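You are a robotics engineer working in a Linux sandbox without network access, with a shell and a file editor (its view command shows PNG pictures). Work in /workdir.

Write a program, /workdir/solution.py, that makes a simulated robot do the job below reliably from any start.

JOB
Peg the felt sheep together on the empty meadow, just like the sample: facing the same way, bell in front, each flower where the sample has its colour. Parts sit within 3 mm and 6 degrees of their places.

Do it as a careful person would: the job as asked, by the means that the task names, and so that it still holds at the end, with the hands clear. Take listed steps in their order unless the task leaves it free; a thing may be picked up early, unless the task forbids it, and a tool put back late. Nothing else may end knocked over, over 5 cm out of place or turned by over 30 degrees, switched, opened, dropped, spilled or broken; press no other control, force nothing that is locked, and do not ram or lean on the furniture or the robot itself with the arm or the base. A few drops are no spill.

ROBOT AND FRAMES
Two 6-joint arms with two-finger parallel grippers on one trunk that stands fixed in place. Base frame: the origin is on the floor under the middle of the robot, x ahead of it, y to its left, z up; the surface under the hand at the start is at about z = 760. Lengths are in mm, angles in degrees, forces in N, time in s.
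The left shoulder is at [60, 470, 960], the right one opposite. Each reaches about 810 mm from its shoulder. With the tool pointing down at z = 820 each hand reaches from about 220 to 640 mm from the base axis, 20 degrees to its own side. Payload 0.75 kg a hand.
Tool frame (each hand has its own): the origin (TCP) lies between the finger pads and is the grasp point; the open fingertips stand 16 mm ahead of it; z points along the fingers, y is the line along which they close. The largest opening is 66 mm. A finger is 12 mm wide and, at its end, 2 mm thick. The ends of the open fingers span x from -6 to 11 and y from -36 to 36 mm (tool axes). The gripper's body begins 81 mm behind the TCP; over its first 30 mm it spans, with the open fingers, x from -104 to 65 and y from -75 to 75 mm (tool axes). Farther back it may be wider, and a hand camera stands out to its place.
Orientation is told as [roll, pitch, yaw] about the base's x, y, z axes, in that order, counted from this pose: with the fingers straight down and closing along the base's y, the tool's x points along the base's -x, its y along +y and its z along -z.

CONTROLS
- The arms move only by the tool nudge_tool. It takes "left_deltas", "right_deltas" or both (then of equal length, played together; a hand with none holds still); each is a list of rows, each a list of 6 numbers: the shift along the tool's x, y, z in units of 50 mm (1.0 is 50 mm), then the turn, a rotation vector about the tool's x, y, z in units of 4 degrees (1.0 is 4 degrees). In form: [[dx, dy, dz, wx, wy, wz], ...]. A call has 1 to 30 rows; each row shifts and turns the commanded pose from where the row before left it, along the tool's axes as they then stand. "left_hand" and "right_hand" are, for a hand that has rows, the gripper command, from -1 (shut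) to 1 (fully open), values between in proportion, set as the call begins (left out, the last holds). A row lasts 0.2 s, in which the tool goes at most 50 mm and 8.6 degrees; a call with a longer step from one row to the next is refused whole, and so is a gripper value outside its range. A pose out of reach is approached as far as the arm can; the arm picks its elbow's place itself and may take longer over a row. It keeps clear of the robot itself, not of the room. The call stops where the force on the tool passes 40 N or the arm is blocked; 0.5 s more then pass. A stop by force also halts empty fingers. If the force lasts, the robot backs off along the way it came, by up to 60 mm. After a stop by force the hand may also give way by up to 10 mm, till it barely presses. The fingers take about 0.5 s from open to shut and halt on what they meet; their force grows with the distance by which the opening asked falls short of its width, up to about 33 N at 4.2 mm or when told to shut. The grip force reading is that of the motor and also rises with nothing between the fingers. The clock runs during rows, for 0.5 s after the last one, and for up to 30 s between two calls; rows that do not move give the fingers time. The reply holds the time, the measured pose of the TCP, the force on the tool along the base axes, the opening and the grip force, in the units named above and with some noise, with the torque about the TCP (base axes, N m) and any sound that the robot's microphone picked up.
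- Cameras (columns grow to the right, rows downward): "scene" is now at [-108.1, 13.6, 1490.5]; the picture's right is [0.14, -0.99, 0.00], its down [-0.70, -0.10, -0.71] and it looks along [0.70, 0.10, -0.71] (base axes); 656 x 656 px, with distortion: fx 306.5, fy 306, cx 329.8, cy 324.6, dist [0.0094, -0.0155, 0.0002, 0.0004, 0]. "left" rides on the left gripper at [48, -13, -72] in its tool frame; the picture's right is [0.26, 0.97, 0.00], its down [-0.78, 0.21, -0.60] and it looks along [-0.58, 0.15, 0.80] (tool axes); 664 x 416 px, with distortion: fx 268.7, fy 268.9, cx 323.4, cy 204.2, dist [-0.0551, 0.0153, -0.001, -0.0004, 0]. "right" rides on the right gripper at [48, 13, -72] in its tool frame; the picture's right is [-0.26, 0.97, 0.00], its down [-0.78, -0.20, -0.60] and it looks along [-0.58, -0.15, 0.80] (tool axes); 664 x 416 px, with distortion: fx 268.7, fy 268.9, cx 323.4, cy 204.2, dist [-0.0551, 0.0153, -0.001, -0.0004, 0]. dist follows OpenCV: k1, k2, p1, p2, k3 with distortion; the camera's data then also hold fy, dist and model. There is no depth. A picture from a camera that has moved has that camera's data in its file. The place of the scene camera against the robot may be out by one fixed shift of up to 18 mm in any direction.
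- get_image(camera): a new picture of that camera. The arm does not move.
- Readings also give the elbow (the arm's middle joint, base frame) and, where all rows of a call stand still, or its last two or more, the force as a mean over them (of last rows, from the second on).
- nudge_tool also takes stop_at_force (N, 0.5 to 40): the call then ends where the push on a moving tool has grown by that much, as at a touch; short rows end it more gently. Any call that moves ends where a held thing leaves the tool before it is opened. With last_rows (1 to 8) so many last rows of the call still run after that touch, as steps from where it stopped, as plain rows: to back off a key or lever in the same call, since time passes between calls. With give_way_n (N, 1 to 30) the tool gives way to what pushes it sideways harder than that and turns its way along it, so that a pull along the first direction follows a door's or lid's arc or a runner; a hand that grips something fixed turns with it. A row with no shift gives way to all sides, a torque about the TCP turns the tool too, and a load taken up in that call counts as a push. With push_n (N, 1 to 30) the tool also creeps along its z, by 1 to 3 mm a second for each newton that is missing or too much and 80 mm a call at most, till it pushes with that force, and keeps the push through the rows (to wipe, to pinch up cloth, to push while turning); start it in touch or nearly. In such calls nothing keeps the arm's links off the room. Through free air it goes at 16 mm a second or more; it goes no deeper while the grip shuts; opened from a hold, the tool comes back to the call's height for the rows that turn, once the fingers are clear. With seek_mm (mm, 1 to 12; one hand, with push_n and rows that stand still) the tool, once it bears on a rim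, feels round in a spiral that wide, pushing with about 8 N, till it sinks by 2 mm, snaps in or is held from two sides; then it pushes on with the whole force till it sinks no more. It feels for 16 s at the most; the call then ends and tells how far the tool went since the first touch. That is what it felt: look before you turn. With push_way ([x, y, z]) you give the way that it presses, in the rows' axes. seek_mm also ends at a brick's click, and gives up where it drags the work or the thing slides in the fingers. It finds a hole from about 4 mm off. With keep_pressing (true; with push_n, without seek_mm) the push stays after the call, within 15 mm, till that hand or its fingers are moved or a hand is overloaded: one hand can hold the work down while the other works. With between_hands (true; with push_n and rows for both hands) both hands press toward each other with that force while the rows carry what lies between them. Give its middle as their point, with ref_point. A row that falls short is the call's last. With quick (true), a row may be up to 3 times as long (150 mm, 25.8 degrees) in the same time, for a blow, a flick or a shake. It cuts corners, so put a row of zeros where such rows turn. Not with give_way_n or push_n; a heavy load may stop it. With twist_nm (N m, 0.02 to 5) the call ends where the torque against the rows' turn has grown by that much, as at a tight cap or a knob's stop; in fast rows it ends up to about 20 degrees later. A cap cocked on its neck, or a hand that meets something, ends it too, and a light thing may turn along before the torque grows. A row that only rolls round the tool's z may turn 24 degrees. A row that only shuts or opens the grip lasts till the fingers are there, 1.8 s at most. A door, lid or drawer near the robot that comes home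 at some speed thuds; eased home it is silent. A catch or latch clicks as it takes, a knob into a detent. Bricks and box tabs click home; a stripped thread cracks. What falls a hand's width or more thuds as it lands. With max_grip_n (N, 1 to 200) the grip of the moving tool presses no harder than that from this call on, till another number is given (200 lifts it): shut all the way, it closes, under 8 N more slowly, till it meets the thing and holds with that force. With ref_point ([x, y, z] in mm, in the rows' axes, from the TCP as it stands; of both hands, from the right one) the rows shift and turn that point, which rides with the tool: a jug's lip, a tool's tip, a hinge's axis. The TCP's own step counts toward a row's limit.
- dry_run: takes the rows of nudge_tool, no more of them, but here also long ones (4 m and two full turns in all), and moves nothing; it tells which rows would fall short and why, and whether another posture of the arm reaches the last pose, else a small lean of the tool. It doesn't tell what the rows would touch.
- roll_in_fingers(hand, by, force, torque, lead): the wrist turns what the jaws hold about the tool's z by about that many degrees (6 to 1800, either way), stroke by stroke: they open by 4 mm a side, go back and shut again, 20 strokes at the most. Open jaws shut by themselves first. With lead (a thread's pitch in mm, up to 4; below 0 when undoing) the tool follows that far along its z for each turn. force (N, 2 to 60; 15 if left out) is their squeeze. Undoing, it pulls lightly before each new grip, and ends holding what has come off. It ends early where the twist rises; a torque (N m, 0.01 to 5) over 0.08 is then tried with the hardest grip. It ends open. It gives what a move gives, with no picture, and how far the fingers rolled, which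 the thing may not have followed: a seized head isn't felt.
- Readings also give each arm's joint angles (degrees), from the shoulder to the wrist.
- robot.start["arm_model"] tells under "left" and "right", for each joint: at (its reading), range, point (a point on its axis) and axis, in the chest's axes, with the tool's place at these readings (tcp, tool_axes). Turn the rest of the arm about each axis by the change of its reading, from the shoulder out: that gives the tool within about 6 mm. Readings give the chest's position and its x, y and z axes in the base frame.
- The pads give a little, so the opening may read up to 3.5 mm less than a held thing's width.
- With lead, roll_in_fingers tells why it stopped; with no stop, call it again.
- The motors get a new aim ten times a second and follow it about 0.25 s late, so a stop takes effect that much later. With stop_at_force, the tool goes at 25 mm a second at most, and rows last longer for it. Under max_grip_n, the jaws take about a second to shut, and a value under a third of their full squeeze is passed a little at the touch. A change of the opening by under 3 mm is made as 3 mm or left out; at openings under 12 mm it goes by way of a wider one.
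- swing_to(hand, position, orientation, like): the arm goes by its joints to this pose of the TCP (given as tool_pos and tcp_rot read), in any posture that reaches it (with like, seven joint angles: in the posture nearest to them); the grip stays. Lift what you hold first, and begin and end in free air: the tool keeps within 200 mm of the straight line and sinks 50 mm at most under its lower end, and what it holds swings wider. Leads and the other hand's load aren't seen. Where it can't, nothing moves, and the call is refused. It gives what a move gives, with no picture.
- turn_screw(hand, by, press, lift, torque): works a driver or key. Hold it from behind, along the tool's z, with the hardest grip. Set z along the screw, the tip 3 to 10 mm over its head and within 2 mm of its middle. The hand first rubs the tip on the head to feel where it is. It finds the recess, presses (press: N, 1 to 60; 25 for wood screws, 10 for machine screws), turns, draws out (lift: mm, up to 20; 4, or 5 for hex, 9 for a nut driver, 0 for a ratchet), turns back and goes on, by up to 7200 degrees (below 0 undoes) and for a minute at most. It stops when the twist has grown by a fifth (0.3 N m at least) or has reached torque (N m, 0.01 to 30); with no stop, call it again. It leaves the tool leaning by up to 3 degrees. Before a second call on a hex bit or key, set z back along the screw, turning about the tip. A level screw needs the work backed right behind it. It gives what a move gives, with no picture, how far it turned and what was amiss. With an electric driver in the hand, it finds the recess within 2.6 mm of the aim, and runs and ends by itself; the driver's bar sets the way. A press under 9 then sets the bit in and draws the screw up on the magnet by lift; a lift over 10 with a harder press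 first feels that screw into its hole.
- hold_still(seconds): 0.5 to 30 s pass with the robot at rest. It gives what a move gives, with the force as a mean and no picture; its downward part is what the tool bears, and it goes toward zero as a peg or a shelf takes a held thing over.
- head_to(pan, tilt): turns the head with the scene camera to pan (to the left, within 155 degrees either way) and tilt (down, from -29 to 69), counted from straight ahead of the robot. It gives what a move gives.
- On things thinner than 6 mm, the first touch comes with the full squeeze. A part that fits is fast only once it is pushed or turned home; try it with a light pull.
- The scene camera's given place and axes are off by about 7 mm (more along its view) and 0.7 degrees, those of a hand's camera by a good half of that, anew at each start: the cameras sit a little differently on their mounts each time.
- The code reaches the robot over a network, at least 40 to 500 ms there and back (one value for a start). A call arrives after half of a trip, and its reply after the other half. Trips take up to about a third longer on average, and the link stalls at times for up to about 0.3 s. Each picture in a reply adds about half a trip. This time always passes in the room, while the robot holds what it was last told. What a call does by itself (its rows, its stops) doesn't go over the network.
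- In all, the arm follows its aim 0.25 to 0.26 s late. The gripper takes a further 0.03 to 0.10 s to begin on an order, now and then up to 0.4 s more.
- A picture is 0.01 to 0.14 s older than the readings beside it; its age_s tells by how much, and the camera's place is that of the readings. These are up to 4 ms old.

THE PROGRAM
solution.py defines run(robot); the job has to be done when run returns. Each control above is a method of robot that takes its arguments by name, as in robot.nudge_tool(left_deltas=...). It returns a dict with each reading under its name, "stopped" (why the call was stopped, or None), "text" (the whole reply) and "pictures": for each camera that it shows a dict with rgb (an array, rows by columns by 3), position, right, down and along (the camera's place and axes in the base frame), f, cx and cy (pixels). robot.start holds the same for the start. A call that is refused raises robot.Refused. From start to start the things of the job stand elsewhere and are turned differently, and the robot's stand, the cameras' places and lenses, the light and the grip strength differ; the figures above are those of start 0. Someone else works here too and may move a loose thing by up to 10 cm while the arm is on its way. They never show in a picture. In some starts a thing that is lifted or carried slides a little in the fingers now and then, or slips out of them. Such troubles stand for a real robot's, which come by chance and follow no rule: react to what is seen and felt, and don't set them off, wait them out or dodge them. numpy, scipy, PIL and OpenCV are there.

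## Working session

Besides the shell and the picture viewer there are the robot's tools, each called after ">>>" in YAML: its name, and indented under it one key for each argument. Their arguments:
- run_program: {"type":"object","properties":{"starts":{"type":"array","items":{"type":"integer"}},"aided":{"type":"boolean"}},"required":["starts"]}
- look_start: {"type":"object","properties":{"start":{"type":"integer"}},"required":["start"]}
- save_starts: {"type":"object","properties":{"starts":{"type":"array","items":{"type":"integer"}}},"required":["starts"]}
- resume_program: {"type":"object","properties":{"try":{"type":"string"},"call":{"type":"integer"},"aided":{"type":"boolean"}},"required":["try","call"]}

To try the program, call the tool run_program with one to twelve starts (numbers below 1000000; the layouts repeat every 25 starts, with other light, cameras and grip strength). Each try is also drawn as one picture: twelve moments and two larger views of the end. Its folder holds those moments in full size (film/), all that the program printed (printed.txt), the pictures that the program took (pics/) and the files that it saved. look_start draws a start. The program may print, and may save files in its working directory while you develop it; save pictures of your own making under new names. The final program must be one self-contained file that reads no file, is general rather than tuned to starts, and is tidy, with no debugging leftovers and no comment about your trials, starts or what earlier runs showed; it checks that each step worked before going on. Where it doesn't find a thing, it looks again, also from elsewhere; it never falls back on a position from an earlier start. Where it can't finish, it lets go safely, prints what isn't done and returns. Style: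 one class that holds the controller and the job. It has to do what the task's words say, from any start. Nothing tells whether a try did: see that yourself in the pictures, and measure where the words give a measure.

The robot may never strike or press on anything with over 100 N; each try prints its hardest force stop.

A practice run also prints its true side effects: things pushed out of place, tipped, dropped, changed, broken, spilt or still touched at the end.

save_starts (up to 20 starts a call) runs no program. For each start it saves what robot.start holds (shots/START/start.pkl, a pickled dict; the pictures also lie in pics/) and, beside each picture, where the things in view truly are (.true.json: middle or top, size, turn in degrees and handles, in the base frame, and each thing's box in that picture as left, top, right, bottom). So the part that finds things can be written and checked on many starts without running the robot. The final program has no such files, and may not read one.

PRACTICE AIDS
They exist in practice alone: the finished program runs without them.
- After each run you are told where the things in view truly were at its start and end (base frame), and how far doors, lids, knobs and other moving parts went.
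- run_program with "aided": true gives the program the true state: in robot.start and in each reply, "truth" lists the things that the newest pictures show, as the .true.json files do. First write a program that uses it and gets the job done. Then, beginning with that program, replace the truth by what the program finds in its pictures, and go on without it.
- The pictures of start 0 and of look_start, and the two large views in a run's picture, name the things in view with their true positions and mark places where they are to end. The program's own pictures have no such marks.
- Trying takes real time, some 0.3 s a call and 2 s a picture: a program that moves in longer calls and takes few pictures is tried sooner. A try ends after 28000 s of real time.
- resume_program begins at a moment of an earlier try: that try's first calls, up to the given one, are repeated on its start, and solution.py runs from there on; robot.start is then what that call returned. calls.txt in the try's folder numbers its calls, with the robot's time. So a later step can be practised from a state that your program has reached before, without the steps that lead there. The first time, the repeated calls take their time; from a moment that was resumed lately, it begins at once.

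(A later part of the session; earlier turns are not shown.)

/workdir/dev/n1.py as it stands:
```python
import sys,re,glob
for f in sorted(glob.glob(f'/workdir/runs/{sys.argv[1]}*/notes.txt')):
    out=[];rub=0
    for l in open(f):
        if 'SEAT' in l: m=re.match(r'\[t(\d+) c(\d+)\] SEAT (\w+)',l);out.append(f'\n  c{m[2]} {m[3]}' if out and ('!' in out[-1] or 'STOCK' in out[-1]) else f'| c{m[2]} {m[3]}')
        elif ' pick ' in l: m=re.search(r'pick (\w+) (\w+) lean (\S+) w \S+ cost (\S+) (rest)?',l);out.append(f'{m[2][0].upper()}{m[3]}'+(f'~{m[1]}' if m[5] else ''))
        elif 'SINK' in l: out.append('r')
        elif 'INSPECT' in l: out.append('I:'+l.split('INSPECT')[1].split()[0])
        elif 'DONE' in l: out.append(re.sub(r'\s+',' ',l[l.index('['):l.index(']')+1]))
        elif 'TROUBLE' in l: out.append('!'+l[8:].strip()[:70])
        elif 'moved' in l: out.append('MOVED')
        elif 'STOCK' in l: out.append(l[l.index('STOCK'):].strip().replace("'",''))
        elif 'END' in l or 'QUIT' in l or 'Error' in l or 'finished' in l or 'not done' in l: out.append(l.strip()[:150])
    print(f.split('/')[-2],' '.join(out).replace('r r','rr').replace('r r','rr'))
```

>>> run_program:
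  starts: [2,5,6,9,11,12,18,19,20,21,23,15]
  aided: true

```text
start 2: the program ran to its end; ended at 1628 s after 666 calls; force stops 0; side effects: none; picture: runs/026_start2/film.png
truly, at the start (base frame, mm): green meadow base middle [577.0, -51.0, 770.0], turned -140.0 degrees; black sheep leg middle [460.0, 104.0, 792.0], turned -135.0 degrees; black sheep leg middle [489.0, 76.0, 792.0], turned -135.0 degrees; black sheep leg middle [433.0, 77.0, 792.0], turned -135.0 degrees; black sheep leg middle [462.0, 49.0, 792.0], turned -135.0 degrees; yellow felt flower middle [347.0, -9.0, 785.0], turned -135.0 degrees; pink felt flower middle [377.0, 21.0, 785.0], turned -135.0 degrees; blue felt flower middle [375.0, -37.0, 785.0], turned -135.0 degrees; orange felt flower middle [405.0, -8.0, 785.0], turned -135.0 degrees; woolly sheep body middle [542.0, -238.0, 796.0], turned -6.0 degrees; red bell collar middle [468.0, -143.0, 764.0], turned -104.0 degrees; black sheep head middle [416.0, -102.0, 777.0], turned -131.0 degrees; black sheep ear middle [355.0, -94.0, 764.0], turned 136.0 degrees; black sheep ear middle [298.0, -39.0, 764.0], turned 4.0 degrees; cream wool tuft middle [402.0, 112.0, 774.0], turned -159.0 degrees; cream wool tuft middle [557.0, 69.0, 774.0], turned 34.0 degrees
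truly, at the end (base frame, mm): green meadow base middle [578.0, -48.0, 770.0], turned -138.0 degrees; black sheep leg middle [560.0, -68.0, 794.0], turned 177.0 degrees; black sheep leg middle [574.0, -84.0, 794.0], turned 177.0 degrees; black sheep leg middle [603.0, -59.0, 794.0], turned -153.0 degrees; black sheep leg middle [587.0, -42.0, 794.0], turned -153.0 degrees; yellow felt flower middle [610.0, -2.0, 787.0], turned -75.0 degrees; pink felt flower middle [572.0, -5.0, 787.0], turned 164.0 degrees; blue felt flower middle [542.0, -28.0, 787.0], turned 176.0 degrees; orange felt flower middle [525.0, -61.0, 787.0], turned 163.0 degrees; woolly sheep body middle [581.0, -63.0, 846.0], turned -139.0 degrees; red bell collar middle [605.0, -42.0, 861.0], turned -139.0 degrees; black sheep head middle [610.0, -38.0, 883.0], turned -139.0 degrees; black sheep ear middle [336.0, -77.0, 764.0], turned 142.0 degrees; black sheep ear middle [298.0, -39.0, 764.0], turned 4.0 degrees; cream wool tuft middle [555.0, -85.0, 856.0], turned 131.0 degrees; cream wool tuft middle [557.0, 69.0, 774.0], turned 34.0 degrees

start 5: the program ran to its end; ended at 1669 s after 733 calls; force stops 0; side effects: none; picture: runs/026_start5/film.png
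truly, at the start (base frame, mm): green meadow base middle [412.0, -42.0, 770.0], turned -92.0 degrees; black sheep leg middle [267.0, 3.0, 792.0], turned -92.0 degrees; black sheep leg middle [307.0, 2.0, 792.0], turned -92.0 degrees; black sheep leg middle [266.0, -35.0, 792.0], turned -92.0 degrees; black sheep leg middle [305.0, -36.0, 792.0], turned -92.0 degrees; yellow felt flower middle [262.0, -157.0, 785.0], turned -92.0 degrees; pink felt flower middle [263.0, -115.0, 785.0], turned -92.0 degrees; blue felt flower middle [302.0, -158.0, 785.0], turned -92.0 degrees; orange felt flower middle [303.0, -116.0, 785.0], turned -92.0 degrees; woolly sheep body middle [494.0, -195.0, 796.0], turned -86.0 degrees; red bell collar middle [387.0, -197.0, 764.0], turned 32.0 degrees; black sheep head middle [284.0, -226.0, 777.0], turned 142.0 degrees; black sheep ear middle [444.0, 101.0, 764.0], turned -64.0 degrees; black sheep ear middle [322.0, 159.0, 764.0], turned 24.0 degrees; cream wool tuft middle [410.0, 144.0, 774.0], turned 94.0 degrees; cream wool tuft middle [287.0, 89.0, 774.0], turned -75.0 degrees
truly, at the end (base frame, mm): green meadow base middle [415.0, -43.0, 770.0], turned -94.0 degrees; black sheep leg middle [441.0, -33.0, 794.0], turned -12.0 degrees; black sheep leg middle [416.0, -70.0, 794.0], turned -95.0 degrees; black sheep leg middle [438.0, -71.0, 794.0], turned -124.0 degrees; black sheep leg middle [418.0, -32.0, 794.0], turned -58.0 degrees; yellow felt flower middle [407.0, 12.0, 787.0], turned -97.0 degrees; pink felt flower middle [381.0, -17.0, 787.0], turned 170.0 degrees; blue felt flower middle [376.0, -54.0, 787.0], turned 158.0 degrees; orange felt flower middle [387.0, -89.0, 787.0], turned 165.0 degrees; woolly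 sheep body middle [429.0, -51.0, 846.0], turned -93.0 degrees; red bell collar middle [431.0, -20.0, 861.0], turned -94.0 degrees; black sheep head middle [430.0, -13.0, 883.0], turned -90.0 degrees; black sheep ear middle [453.0, -26.0, 895.0], turned -88.0 degrees; black sheep ear middle [408.0, -27.0, 895.0], turned 90.0 degrees; cream wool tuft middle [430.0, -11.0, 901.0], turned 3.0 degrees; cream wool tuft middle [426.0, -84.0, 856.0], turned -78.0 degrees

start 6: the program ran to its end; ended at 2119 s after 875 calls; force stops 0; side effects: none; picture: runs/026_start6/film.png
truly, at the start (base frame, mm): green meadow base middle [586.0, -19.0, 770.0], turned -142.0 degrees; black sheep leg middle [460.0, 104.0, 792.0], turned -135.0 degrees; black sheep leg middle [489.0, 76.0, 792.0], turned -135.0 degrees; black sheep leg middle [433.0, 77.0, 792.0], turned -135.0 degrees; black sheep leg middle [462.0, 49.0, 792.0], turned -135.0 degrees; yellow felt flower middle [347.0, -9.0, 785.0], turned -135.0 degrees; pink felt flower middle [377.0, 21.0, 785.0], turned -135.0 degrees; blue felt flower middle [375.0, -37.0, 785.0], turned -135.0 degrees; orange felt flower middle [405.0, -8.0, 785.0], turned -135.0 degrees; woolly sheep body middle [528.0, -202.0, 796.0], turned -144.0 degrees; red bell collar middle [500.0, -106.0, 764.0], turned 19.0 degrees; black sheep head middle [359.0, -112.0, 777.0], turned -81.0 degrees; black sheep ear middle [429.0, 138.0, 764.0], turned -77.0 degrees; black sheep ear middle [631.0, 117.0, 764.0], turned -127.0 degrees; cream wool tuft middle [666.0, 56.0, 774.0], turned -171.0 degrees; cream wool tuft middle [632.0, 184.0, 774.0], turned 158.0 degrees
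truly, at the end (base frame, mm): green meadow base middle [584.0, -13.0, 770.0], turned -145.0 degrees; black sheep leg middle [576.0, -48.0, 794.0], turned -160.0 degrees; black sheep leg middle [563.0, -30.0, 794.0], turned -130.0 degrees; black sheep leg middle [607.0, -27.0, 794.0], turned -131.0 degrees; black sheep leg middle [595.0, -8.0, 794.0], turned -129.0 degrees; yellow felt flower middle [622.0, 29.0, 787.0], turned -156.0 degrees; pink felt flower middle [584.0, 30.0, 787.0], turned -144.0 degrees; blue felt flower middle [551.0, 11.0, 787.0], turned 157.0 degrees; orange felt flower middle [530.0, -20.0, 787.0], turned -143.0 degrees; woolly sheep body middle [586.0, -29.0, 846.0], turned -145.0 degrees; red bell collar middle [612.0, -10.0, 861.0], turned -147.0 degrees; black sheep head middle [617.0, -7.0, 883.0], turned -145.0 degrees; black sheep ear middle [619.0, -33.0, 895.0], turned -145.0 degrees; black sheep ear middle [467.0, 113.0, 773.0], turned -28.0 degrees; cream wool tuft middle [666.0, 56.0, 774.0], turned -171.0 degrees; cream wool tuft middle [559.0, -48.0, 856.0], turned -178.0 degrees

start 9: the program ran to its end; ended at 1308 s after 590 calls; force stops 0; side effects: none; picture: runs/026_start9/film.png
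truly, at the start (base frame, mm): green meadow base middle [588.0, -15.0, 770.0], turned -140.0 degrees; black sheep leg middle [496.0, 139.0, 792.0], turned -135.0 degrees; black sheep leg middle [524.0, 111.0, 792.0], turned -135.0 degrees; black sheep leg middle [469.0, 113.0, 792.0], turned -135.0 degrees; black sheep leg middle [497.0, 84.0, 792.0], turned -135.0 degrees; yellow felt flower middle [383.0, 26.0, 785.0], turned -135.0 degrees; pink felt flower middle [412.0, 56.0, 785.0], turned -135.0 degrees; blue felt flower middle [411.0, -2.0, 785.0], turned -135.0 degrees; orange felt flower middle [441.0, 28.0, 785.0], turned -135.0 degrees; woolly sheep body middle [529.0, -169.0, 796.0], turned -134.0 degrees; red bell collar middle [428.0, -134.0, 764.0], turned -135.0 degrees; black sheep head middle [345.0, -30.0, 777.0], turned 32.0 degrees; black sheep ear middle [657.0, 247.0, 764.0], turned -95.0 degrees; black sheep ear middle [743.0, 193.0, 764.0], turned -12.0 degrees; cream wool tuft middle [686.0, 134.0, 774.0], turned -22.0 degrees; cream wool tuft middle [388.0, -61.0, 774.0], turned -147.0 degrees
truly, at the end (base frame, mm): green meadow base middle [604.0, -5.0, 770.0], turned -132.0 degrees; black sheep leg middle [614.0, 1.0, 794.0], turned -73.0 degrees; black sheep leg middle [589.0, -27.0, 794.0], turned 154.0 degrees; black sheep leg middle [605.0, -42.0, 794.0], turned -175.0 degrees; black sheep leg middle [630.0, -14.0, 794.0], turned -173.0 degrees; yellow felt flower middle [632.0, 43.0, 787.0], turned -134.0 degrees; pink felt flower middle [594.0, 36.0, 787.0], turned -132.0 degrees; blue felt flower middle [567.0, 9.0, 787.0], turned -130.0 degrees; orange felt flower middle [555.0, -24.0, 788.0], turned -133.0 degrees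; woolly sheep body middle [610.0, -21.0, 846.0], turned -131.0 degrees; red bell collar middle [404.0, -88.0, 764.0], turned -62.0 degrees; black sheep head middle [345.0, -30.0, 777.0], turned 32.0 degrees; black sheep ear middle [657.0, 247.0, 764.0], turned -95.0 degrees; black sheep ear middle [743.0, 193.0, 764.0], turned -12.0 degrees; cream wool tuft middle [686.0, 134.0, 774.0], turned -22.0 degrees; cream wool tuft middle [588.0, -46.0, 856.0], turned -87.0 degrees

start 11: the program ran to its end; ended at 1489 s after 636 calls; force stops 0; side effects: none; picture: runs/026_start11/film.png
truly, at the start (base frame, mm): green meadow base middle [607.0, 26.0, 770.0], turned -47.0 degrees; black sheep leg middle [438.0, 104.0, 792.0], turned -139.0 degrees; black sheep leg middle [464.0, 74.0, 792.0], turned -139.0 degrees; black sheep leg middle [409.0, 79.0, 792.0], turned -139.0 degrees; black sheep leg middle [436.0, 49.0, 792.0], turned -139.0 degrees; yellow felt flower middle [317.0, -1.0, 785.0], turned -139.0 degrees; pink felt flower middle [349.0, 26.0, 785.0], turned -139.0 degrees; blue felt flower middle [344.0, -32.0, 785.0], turned -139.0 degrees; orange felt flower middle [375.0, -4.0, 785.0], turned -139.0 degrees; woolly sheep body middle [522.0, -212.0, 796.0], turned -100.0 degrees; red bell collar middle [470.0, -38.0, 764.0], turned 141.0 degrees; black sheep head middle [358.0, -123.0, 777.0], turned 134.0 degrees; black sheep ear middle [600.0, -90.0, 764.0], turned -116.0 degrees; black sheep ear middle [679.0, 168.0, 764.0], turned -99.0 degrees; cream wool tuft middle [588.0, -155.0, 774.0], turned -127.0 degrees; cream wool tuft middle [438.0, -158.0, 774.0], turned 179.0 degrees
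truly, at the end (base frame, mm): green meadow base middle [602.0, 28.0, 770.0], turned -47.0 degrees; black sheep leg middle [622.0, 11.0, 794.0], turned 159.0 degrees; black sheep leg middle [613.0, 53.0, 794.0], turned -85.0 degrees; black sheep leg middle [639.0, 25.0, 794.0], turned -170.0 degrees; black sheep leg middle [596.0, 39.0, 794.0], turned -32.0 degrees; yellow felt flower middle [556.0, 59.0, 787.0], turned -158.0 degrees; pink felt flower middle [559.0, 22.0, 787.0], turned -49.0 degrees; blue felt flower middle [583.0, -7.0, 787.0], turned 136.0 degrees; orange felt flower middle [616.0, -24.0, 787.0], turned 132.0 degrees; woolly sheep body middle [617.0, 32.0, 846.0], turned -47.0 degrees; red bell collar middle [595.0, 55.0, 861.0], turned -48.0 degrees; black sheep head middle [590.0, 60.0, 883.0], turned -47.0 degrees; black sheep ear middle [600.0, -90.0, 764.0], turned -116.0 degrees; black sheep ear middle [679.0, 168.0, 764.0], turned -99.0 degrees; cream wool tuft middle [639.0, 8.0, 856.0], turned -144.0 degrees; cream wool tuft middle [438.0, -158.0, 774.0], turned 179.0 degrees

start 12: the program ran to its end; ended at 1198 s after 569 calls; force stops 0; side effects: none; picture: runs/026_start12/film.png
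truly, at the start (base frame, mm): green meadow base middle [552.0, -106.0, 770.0], turned -135.0 degrees; black sheep leg middle [441.0, 26.0, 792.0], turned -136.0 degrees; black sheep leg middle [469.0, -3.0, 792.0], turned -136.0 degrees; black sheep leg middle [414.0, 0.0, 792.0], turned -136.0 degrees; black sheep leg middle [441.0, -29.0, 792.0], turned -136.0 degrees; yellow felt flower middle [325.0, -85.0, 785.0], turned -136.0 degrees; pink felt flower middle [356.0, -55.0, 785.0], turned -136.0 degrees; blue felt flower middle [353.0, -113.0, 785.0], turned -136.0 degrees; orange felt flower middle [383.0, -84.0, 785.0], turned -136.0 degrees; woolly sheep body middle [510.0, -269.0, 796.0], turned 27.0 degrees; red bell collar middle [587.0, 103.0, 764.0], turned -34.0 degrees; black sheep head middle [439.0, -205.0, 777.0], turned -151.0 degrees; black sheep ear middle [493.0, -43.0, 764.0], turned 122.0 degrees; black sheep ear middle [685.0, 160.0, 764.0], turned 161.0 degrees; cream wool tuft middle [638.0, 25.0, 774.0], turned -115.0 degrees; cream wool tuft middle [426.0, -130.0, 774.0], turned -81.0 degrees
truly, at the end (base frame, mm): green meadow base middle [547.0, -110.0, 770.0], turned -131.0 degrees; black sheep leg middle [532.0, -132.0, 794.0], turned 168.0 degrees; black sheep leg middle [548.0, -146.0, 794.0], turned -158.0 degrees; black sheep leg middle [573.0, -118.0, 794.0], turned -149.0 degrees; black sheep leg middle [557.0, -104.0, 794.0], turned -145.0 degrees; yellow felt flower middle [574.0, -61.0, 787.0], turned 168.0 degrees; pink felt flower middle [536.0, -69.0, 787.0], turned 171.0 degrees; blue felt flower middle [509.0, -95.0, 787.0], turned -71.0 degrees; orange felt flower middle [496.0, -129.0, 787.0], turned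 -132.0 degrees; woolly sheep body middle [552.0, -125.0, 846.0], turned -134.0 degrees; red bell collar middle [575.0, -102.0, 861.0], turned -134.0 degrees; black sheep head middle [579.0, -97.0, 883.0], turned -134.0 degrees; black sheep ear middle [493.0, -43.0, 764.0], turned 122.0 degrees; black sheep ear middle [685.0, 160.0, 764.0], turned 161.0 degrees; cream wool tuft middle [638.0, 25.0, 774.0], turned -115.0 degrees; cream wool tuft middle [529.0, -149.0, 856.0], turned 27.0 degrees

start 18: the program ran to its end; ended at 1366 s after 587 calls; force stops 0; side effects: none; picture: runs/026_start18/film.png
truly, at the start (base frame, mm): green meadow base middle [492.0, 45.0, 770.0], turned -101.0 degrees; black sheep leg middle [302.0, 49.0, 792.0], turned -90.0 degrees; black sheep leg middle [342.0, 49.0, 792.0], turned -90.0 degrees; black sheep leg middle [302.0, 11.0, 792.0], turned -90.0 degrees; black sheep leg middle [342.0, 11.0, 792.0], turned -90.0 degrees; yellow felt flower middle [302.0, -111.0, 785.0], turned -90.0 degrees; pink felt flower middle [302.0, -69.0, 785.0], turned -90.0 degrees; blue felt flower middle [342.0, -111.0, 785.0], turned -90.0 degrees; orange felt flower middle [342.0, -69.0, 785.0], turned -90.0 degrees; woolly sheep body middle [449.0, -135.0, 796.0], turned -90.0 degrees; red bell collar middle [534.0, -116.0, 764.0], turned 15.0 degrees; black sheep head middle [455.0, 246.0, 777.0], turned 61.0 degrees; black sheep ear middle [390.0, 31.0, 764.0], turned -167.0 degrees; black sheep ear middle [283.0, 84.0, 773.0], turned -45.0 degrees; cream wool tuft middle [645.0, -131.0, 774.0], turned 91.0 degrees; cream wool tuft middle [389.0, -128.0, 774.0], turned -119.0 degrees
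truly, at the end (base frame, mm): green meadow base middle [498.0, 43.0, 770.0], turned -104.0 degrees; black sheep leg middle [515.0, 11.0, 794.0], turned -120.0 degrees; black sheep leg middle [524.0, 48.0, 794.0], turned -116.0 degrees; black sheep leg middle [494.0, 16.0, 794.0], turned -146.0 degrees; black sheep leg middle [503.0, 53.0, 794.0], turned -137.0 degrees; yellow felt flower middle [499.0, 98.0, 787.0], turned -109.0 degrees; pink felt flower middle [470.0, 74.0, 787.0], turned -164.0 degrees; blue felt flower middle [457.0, 39.0, 787.0], turned 14.0 degrees; orange felt flower middle [462.0, 2.0, 787.0], turned -163.0 degrees; woolly sheep body middle [509.0, 32.0, 846.0], turned -104.0 degrees; red bell collar middle [429.0, -76.0, 764.0], turned -101.0 degrees; black sheep head middle [455.0, 246.0, 777.0], turned 61.0 degrees; black sheep ear middle [390.0, 31.0, 764.0], turned -167.0 degrees; black sheep ear middle [263.0, 100.0, 770.0], turned 154.0 degrees; cream wool tuft middle [645.0, -131.0, 774.0], turned 91.0 degrees; cream wool tuft middle [501.0, 0.0, 856.0], turned 165.0 degrees

start 19: the program ran to its end; ended at 1564 s after 716 calls; force stops 0; side effects: none; picture: runs/026_start19/film.png
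truly, at the start (base frame, mm): green meadow base middle [537.0, -31.0, 770.0], turned -139.0 degrees; black sheep leg middle [463.0, 95.0, 792.0], turned -136.0 degrees; black sheep leg middle [491.0, 67.0, 792.0], turned -136.0 degrees; black sheep leg middle [436.0, 69.0, 792.0], turned -136.0 degrees; black sheep leg middle [464.0, 40.0, 792.0], turned -136.0 degrees; yellow felt flower middle [349.0, -17.0, 785.0], turned -136.0 degrees; pink felt flower middle [379.0, 13.0, 785.0], turned -136.0 degrees; blue felt flower middle [377.0, -45.0, 785.0], turned -136.0 degrees; orange felt flower middle [407.0, -16.0, 785.0], turned -136.0 degrees; woolly sheep body middle [591.0, -307.0, 796.0], turned 40.0 degrees; red bell collar middle [428.0, -118.0, 764.0], turned -129.0 degrees; black sheep head middle [518.0, -217.0, 777.0], turned -178.0 degrees; black sheep ear middle [558.0, 176.0, 764.0], turned 56.0 degrees; black sheep ear middle [611.0, 201.0, 764.0], turned 153.0 degrees; cream wool tuft middle [590.0, 78.0, 774.0], turned -13.0 degrees; cream wool tuft middle [367.0, 71.0, 774.0], turned 61.0 degrees
truly, at the end (base frame, mm): green meadow base middle [548.0, -21.0, 770.0], turned -136.0 degrees; black sheep leg middle [545.0, -58.0, 794.0], turned -123.0 degrees; black sheep leg middle [531.0, -41.0, 794.0], turned -160.0 degrees; black sheep leg middle [558.0, -15.0, 794.0], turned -144.0 degrees; black sheep leg middle [573.0, -31.0, 794.0], turned -152.0 degrees; yellow felt flower middle [579.0, 24.0, 788.0], turned -135.0 degrees; pink felt flower middle [541.0, 21.0, 787.0], turned -134.0 degrees; blue felt flower middle [511.0, -3.0, 787.0], turned 163.0 degrees; orange felt flower middle [495.0, -36.0, 787.0], turned 164.0 degrees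; woolly sheep body middle [552.0, -36.0, 846.0], turned -136.0 degrees; red bell collar middle [575.0, -14.0, 861.0], turned -135.0 degrees; black sheep head middle [580.0, -10.0, 883.0], turned -134.0 degrees; black sheep ear middle [587.0, -34.0, 895.0], turned -132.0 degrees; black sheep ear middle [449.0, -127.0, 764.0], turned -143.0 degrees; cream wool tuft middle [590.0, 78.0, 774.0], turned -13.0 degrees; cream wool tuft middle [529.0, -59.0, 856.0], turned 11.0 degrees

start 20: the program ran to its end; ended at 1426 s after 698 calls; force stops 0; side effects: none; picture: runs/026_start20/film.png
truly, at the start (base frame, mm): green meadow base middle [576.0, -121.0, 770.0], turned 47.0 degrees; black sheep leg middle [494.0, 38.0, 792.0], turned -139.0 degrees; black sheep leg middle [520.0, 8.0, 792.0], turned -139.0 degrees; black sheep leg middle [465.0, 13.0, 792.0], turned -139.0 degrees; black sheep leg middle [491.0, -17.0, 792.0], turned -139.0 degrees; yellow felt flower middle [373.0, -67.0, 785.0], turned -139.0 degrees; pink felt flower middle [405.0, -39.0, 785.0], turned -139.0 degrees; blue felt flower middle [399.0, -97.0, 785.0], turned -139.0 degrees; orange felt flower middle [431.0, -70.0, 785.0], turned -139.0 degrees; woolly sheep body middle [576.0, -336.0, 796.0], turned -46.0 degrees; red bell collar middle [508.0, -261.0, 764.0], turned 104.0 degrees; black sheep head middle [393.0, -184.0, 777.0], turned -148.0 degrees; black sheep ear middle [430.0, 56.0, 764.0], turned 108.0 degrees; black sheep ear middle [579.0, 101.0, 764.0], turned -168.0 degrees; cream wool tuft middle [312.0, -86.0, 774.0], turned 128.0 degrees; cream wool tuft middle [361.0, -144.0, 774.0], turned 154.0 degrees
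truly, at the end (base frame, mm): green meadow base middle [591.0, -124.0, 770.0], turned 46.0 degrees; black sheep leg middle [566.0, -115.0, 794.0], turned 151.0 degrees; black sheep leg middle [581.0, -130.0, 794.0], turned -180.0 degrees; black sheep leg middle [608.0, -103.0, 794.0], turned -119.0 degrees; black sheep leg middle [592.0, -87.0, 794.0], turned -149.0 degrees; yellow felt flower middle [562.0, -171.0, 787.0], turned 106.0 degrees; pink felt flower middle [599.0, -165.0, 787.0], turned 165.0 degrees; blue felt flower middle [628.0, -141.0, 787.0], turned 165.0 degrees; orange felt flower middle [642.0, -107.0, 787.0], turned 168.0 degrees; woolly sheep body middle [586.0, -109.0, 846.0], turned 45.0 degrees; red bell collar middle [468.0, -150.0, 764.0], turned 60.0 degrees; black sheep head middle [393.0, -184.0, 777.0], turned -148.0 degrees; black sheep ear middle [430.0, 56.0, 764.0], turned 108.0 degrees; black sheep ear middle [579.0, 101.0, 764.0], turned -168.0 degrees; cream wool tuft middle [312.0, -86.0, 774.0], turned 128.0 degrees; cream wool tuft middle [610.0, -86.0, 856.0], turned 33.0 degrees

start 21: the program ran to its end; ended at 952 s after 453 calls; force stops 0; side effects: none; picture: runs/026_start21/film.png
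truly, at the start (base frame, mm): green meadow base middle [580.0, -86.0, 770.0], turned -147.0 degrees; black sheep leg middle [460.0, 33.0, 792.0], turned -135.0 degrees; black sheep leg middle [489.0, 5.0, 792.0], turned -135.0 degrees; black sheep leg middle [433.0, 6.0, 792.0], turned -135.0 degrees; black sheep leg middle [462.0, -22.0, 792.0], turned -135.0 degrees; yellow felt flower middle [347.0, -80.0, 785.0], turned -135.0 degrees; pink felt flower middle [377.0, -50.0, 785.0], turned -135.0 degrees; blue felt flower middle [375.0, -108.0, 785.0], turned -135.0 degrees; orange felt flower middle [405.0, -78.0, 785.0], turned -135.0 degrees; woolly sheep body middle [548.0, -312.0, 796.0], turned -47.0 degrees; red bell collar middle [459.0, -148.0, 764.0], turned -73.0 degrees; black sheep head middle [648.0, 47.0, 777.0], turned 140.0 degrees; black sheep ear middle [565.0, 166.0, 764.0], turned -178.0 degrees; black sheep ear middle [510.0, 127.0, 764.0], turned -34.0 degrees; cream wool tuft middle [509.0, -231.0, 774.0], turned -37.0 degrees; cream wool tuft middle [302.0, -113.0, 774.0], turned -106.0 degrees
truly, at the end (base frame, mm): green meadow base middle [588.0, -82.0, 770.0], turned -146.0 degrees; black sheep leg middle [599.0, -79.0, 794.0], turned -167.0 degrees; black sheep leg middle [580.0, -118.0, 794.0], turned -131.0 degrees; black sheep leg middle [567.0, -100.0, 794.0], turned -131.0 degrees; black sheep leg middle [611.0, -97.0, 794.0], turned -92.0 degrees; yellow felt flower middle [627.0, -42.0, 788.0], turned -81.0 degrees; pink felt flower middle [588.0, -40.0, 787.0], turned -83.0 degrees; blue felt flower middle [555.0, -59.0, 787.0], turned 155.0 degrees; orange felt flower middle [535.0, -89.0, 787.0], turned 156.0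 degrees; woolly sheep body middle [590.0, -98.0, 846.0], turned -145.0 degrees; red bell collar middle [402.0, -191.0, 764.0], turned -64.0 degrees; black sheep head middle [648.0, 47.0, 777.0], turned 140.0 degrees; black sheep ear middle [565.0, 166.0, 764.0], turned -178.0 degrees; black sheep ear middle [510.0, 127.0, 764.0], turned -34.0 degrees; cream wool tuft middle [562.0, -117.0, 856.0], turned 26.0 degrees; cream wool tuft middle [302.0, -113.0, 774.0], turned -106.0 degrees

start 23: the program ran to its end; ended at 1085 s after 502 calls; force stops 0; side effects: none; picture: runs/026_start23/film.png
truly, at the start (base frame, mm): green meadow base middle [503.0, -42.0, 770.0], turned -134.0 degrees; black sheep leg middle [460.0, 104.0, 792.0], turned -135.0 degrees; black sheep leg middle [489.0, 76.0, 792.0], turned -135.0 degrees; black sheep leg middle [433.0, 77.0, 792.0], turned -135.0 degrees; black sheep leg middle [462.0, 49.0, 792.0], turned -135.0 degrees; yellow felt flower middle [347.0, -9.0, 785.0], turned -135.0 degrees; pink felt flower middle [377.0, 21.0, 785.0], turned -135.0 degrees; blue felt flower middle [375.0, -37.0, 785.0], turned -135.0 degrees; orange felt flower middle [405.0, -8.0, 785.0], turned -135.0 degrees; woolly sheep body middle [545.0, -220.0, 796.0], turned -154.0 degrees; red bell collar middle [442.0, -185.0, 764.0], turned -132.0 degrees; black sheep head middle [324.0, -101.0, 777.0], turned -93.0 degrees; black sheep ear middle [634.0, 71.0, 764.0], turned 151.0 degrees; black sheep ear middle [576.0, 87.0, 764.0], turned 149.0 degrees; cream wool tuft middle [601.0, 180.0, 774.0], turned -119.0 degrees; cream wool tuft middle [397.0, -117.0, 774.0], turned 84.0 degrees
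truly, at the end (base frame, mm): green meadow base middle [504.0, -35.0, 770.0], turned -138.0 degrees; black sheep leg middle [514.0, -30.0, 794.0], turned -63.0 degrees; black sheep leg middle [486.0, -56.0, 794.0], turned -87.0 degrees; black sheep leg middle [500.0, -72.0, 794.0], turned -123.0 degrees; black sheep leg middle [529.0, -47.0, 794.0], turned -141.0 degrees; yellow felt flower middle [537.0, 10.0, 787.0], turned -77.0 degrees; pink felt flower middle [499.0, 7.0, 787.0], turned 164.0 degrees; blue felt flower middle [468.0, -16.0, 787.0], turned 165.0 degrees; orange felt flower middle [452.0, -48.0, 787.0], turned -141.0 degrees; woolly sheep body middle [507.0, -51.0, 846.0], turned -137.0 degrees; red bell collar middle [507.0, -200.0, 764.0], turned -127.0 degrees; black sheep head middle [324.0, -101.0, 777.0], turned -93.0 degrees; black sheep ear middle [634.0, 71.0, 764.0], turned 151.0 degrees; black sheep ear middle [576.0, 87.0, 764.0], turned 149.0 degrees; cream wool tuft middle [601.0, 180.0, 774.0], turned -119.0 degrees; cream wool tuft middle [483.0, -74.0, 856.0], turned 37.0 degrees

start 15: the program ran to its end; ended at 1728 s after 756 calls; force stops 0; side effects: none; picture: runs/026_start15/film.png
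truly, at the start (base frame, mm): green meadow base middle [521.0, -158.0, 770.0], turned -131.0 degrees; black sheep leg middle [496.0, 57.0, 792.0], turned -130.0 degrees; black sheep leg middle [527.0, 32.0, 792.0], turned -130.0 degrees; black sheep leg middle [471.0, 28.0, 792.0], turned -130.0 degrees; black sheep leg middle [502.0, 3.0, 792.0], turned -130.0 degrees; yellow felt flower middle [392.0, -65.0, 785.0], turned -130.0 degrees; pink felt flower middle [420.0, -33.0, 785.0], turned -130.0 degrees; blue felt flower middle [423.0, -90.0, 785.0], turned -130.0 degrees; orange felt flower middle [450.0, -58.0, 785.0], turned -130.0 degrees; woolly sheep body middle [484.0, -321.0, 796.0], turned 169.0 degrees; red bell collar middle [355.0, -260.0, 764.0], turned -57.0 degrees; black sheep head middle [400.0, -228.0, 777.0], turned -50.0 degrees; black sheep ear middle [336.0, -82.0, 764.0], turned -36.0 degrees; black sheep ear middle [593.0, -9.0, 764.0], turned 6.0 degrees; cream wool tuft middle [354.0, -167.0, 774.0], turned 174.0 degrees; cream wool tuft middle [458.0, 92.0, 774.0], turned -120.0 degrees
truly, at the end (base frame, mm): green meadow base middle [521.0, -142.0, 770.0], turned -132.0 degrees; black sheep leg middle [521.0, -178.0, 794.0], turned -101.0 degrees; black sheep leg middle [505.0, -164.0, 794.0], turned 165.0 degrees; black sheep leg middle [530.0, -135.0, 794.0], turned 152.0 degrees; black sheep leg middle [547.0, -151.0, 794.0], turned -178.0 degrees; yellow felt flower middle [547.0, -93.0, 787.0], turned 170.0 degrees; pink felt flower middle [511.0, -100.0, 787.0], turned -131.0 degrees; blue felt flower middle [483.0, -127.0, 787.0], turned -133.0 degrees; orange felt flower middle [470.0, -160.0, 787.0], turned 109.0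 degrees; woolly sheep body middle [526.0, -156.0, 846.0], turned -133.0 degrees; red bell collar middle [547.0, -133.0, 861.0], turned -133.0 degrees; black sheep head middle [552.0, -128.0, 883.0], turned -133.0 degrees; black sheep ear middle [336.0, -82.0, 764.0], turned -36.0 degrees; black sheep ear middle [378.0, -120.0, 764.0], turned -142.0 degrees; cream wool tuft middle [503.0, -181.0, 856.0], turned -166.0 degrees; cream wool tuft middle [458.0, 92.0, 774.0], turned -120.0 degrees
```

```bash
cd /workdir && python3 dev/n1.py 026 2>&1 | cut -c1-260 | head -300
```

```text
026_start11 STOCK ............... [(leg, np.float64(0.49)), (leg, np.float64(0.44)), (tuft, np.float64(0.5))] missing [] 
  c32 leg L50/50 r [0.3 0.6] | c67 leg L45/44 r [0.5 0.7] | c109 orange R45/45 r [0.6 1.3] | c146 blue R45/45 r [0.2 1. ] | c187 leg L40/40 r [0.6 0.2] | c224 leg L40/40 r [0.7 1.9] | c265 pink L35/35 r [0.8 1.8] | c301 yellow L25/25 rr [1.4 2.2] | c350 body R
026_start12 I:ear STOCK ............... [(leg, np.float64(0.47)), (leg, np.float64(0.43))] missing [] 
  c38 yellow R30/30 rr [0.5 1.8] | c87 pink R25/25 r [0.6 1.2] | c122 blue R15/14 rr [0.8 3.3] | c173 leg R25/23 r [0.9 1.6] | c211 leg R20/19 r [0.3 0.9] | c247 orange R5/5 r [1.4 2.6] | c285 leg R20/20 r [0.7 2.9] | c323 leg R25/22 r [1. 3.4] | c360 body R20
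026_start15 STOCK ............... [(leg, np.float64(0.49)), (leg, np.float64(0.43)), (tuft, np.float64(0.47))] missing [] R65/41 | c54 yellow R20/20 rr [0.4 2. ] | c100 pink R15/12 r [0.8 5.8] | c138 orange R10/10 r [1.7 1.1] | c175 blue R0/0 rr [1.2 0.7] | c2
  c528 leg R30/27 r [1.8 2.9] | c560 body R5/5 r [1.9 2.5] | c603 tuft R10/9 rr [1.1 0.3] | c658 collar R10/10 r [0.7 2.2] | c698 head R20/20 r [3.5 2.2] !the head part does not sit well @ _run_module_as_main _run_code <modul TypeError: can't multiply sequence
026_start18 STOCK ............... [(leg, np.float64(0.48)), (leg, np.float64(0.47)), (leg, np.float64(0.35)), (tuft, np.float64(0.5)), (leg, np.float64(0.4))] missing [] 
  c50 orange R20/18 r [0.3 0.8] | c85 blue R25/25 rrrrr [0.3 1.4] | c170 yellow L20/22 rr [1.2 0.3] | c226 pink L10/11 rr [1.5 1. ] | c280 leg L25/24 r [0.6 0.4] | c316 leg L20/19 r [2.8 1.1] | c351 leg L20/19 r [0.9 2.1] | c389 leg L15/15 r [0.7 0.7] | c427 b
026_start19 I:body I:ear I:ear STOCK ............... [] missing [] 
  c42 yellow L35/35 r [1.3 4.6] | c79 pink L30/31 r [0.7 1.4] | c113 leg R30/31 rr [0.9 0.7] | c167 leg R35/35 rrr [1. 0.8] | c231 blue R25/25 r [1.7 2.2] | c267 leg R40/41 r [0.3 0.6] | c304 leg R40/40 r [0.7 1. ] | c343 orange R20/20 r [1.5 3.3] | c381 body 
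026_start2 I:ear STOCK ............... [(ear, np.float64(0.49))] missing [] 
  c36 yellow R45/45 r [0.2 2.2] | c72 pink R35/35 r [0.6 0.5] | c106 leg R35/34 r [0.4 0.3] | c141 leg R35/35 r [0.9 1.5] | c183 blue R25/25 r [0.6 1.8] | c218 leg R40/41 r [0.6 0.4] | c255 leg R40/40 rr [0.6 0.4] | c302 orange R20/20 r [1.1 3.6] | c340 body R
  c482 tuft R25/25 r [2.3 0.4] | c517 collar R40/39 r [1.1 4.1] | c553 head R40/39 r [1.3 2.5] | c590 ear R30/9~ear | c609 ear L60/30 !the left arm cannot reach @ <module> advance put_down insert straight TypeError: can't multiply sequence by non-int of type '
026_start20 I:ear STOCK ............... [(leg, np.float64(0.45))] missing [] 
  c37 orange R30/29 r [0.5 0.7] | c74 blue R25/25 r [0.5 0.6] | c112 leg R30/29 r [0.7 0.5] | c149 leg R30/30 rrr [1.3 1.2] | c232 pink R20/20 r [0.8 3. ] | c266 yellow R10/10 r [1.1 1. ] | c305 leg R30/31 rr [0.9 0.2] | c353 leg R30/30 r [1.5 1. ] | c392 body
026_start21 I:body STOCK ............... [(leg, np.float64(0.46)), (leg, np.float64(0.42)), (tuft, np.float64(0.49))] missing [] 
  c36 yellow R40/40 r [0.8 2.6] | c73 pink R35/35 r [1.1 0.7] | c112 leg R30/30 r [1. 1.] | c147 leg R30/30 r [0.9 1.1] | c188 blue R25/24 r [1. 2.] | c225 leg R20/21 r [1.1 0.6] | c264 leg R25/26 r [0.8 1.5] | c303 orange R15/15 r [1.6 3. ] | c339 body R20/19
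Traceback (most recent call last):
  File "/workdir/dev/n1.py", line 6, in <module>
    elif ' pick ' in l: m=re.search(r'pick (\w+) (\w+) lean (\S+) w \S+ cost (\S+) (rest)?',l);out.append(f'{m[2][0].upper()}{m[3]}'+(f'~{m[1]}' if m[5] else ''))
                                                                                                             ~^^^
TypeError: 'NoneType' object is not subscriptable
```

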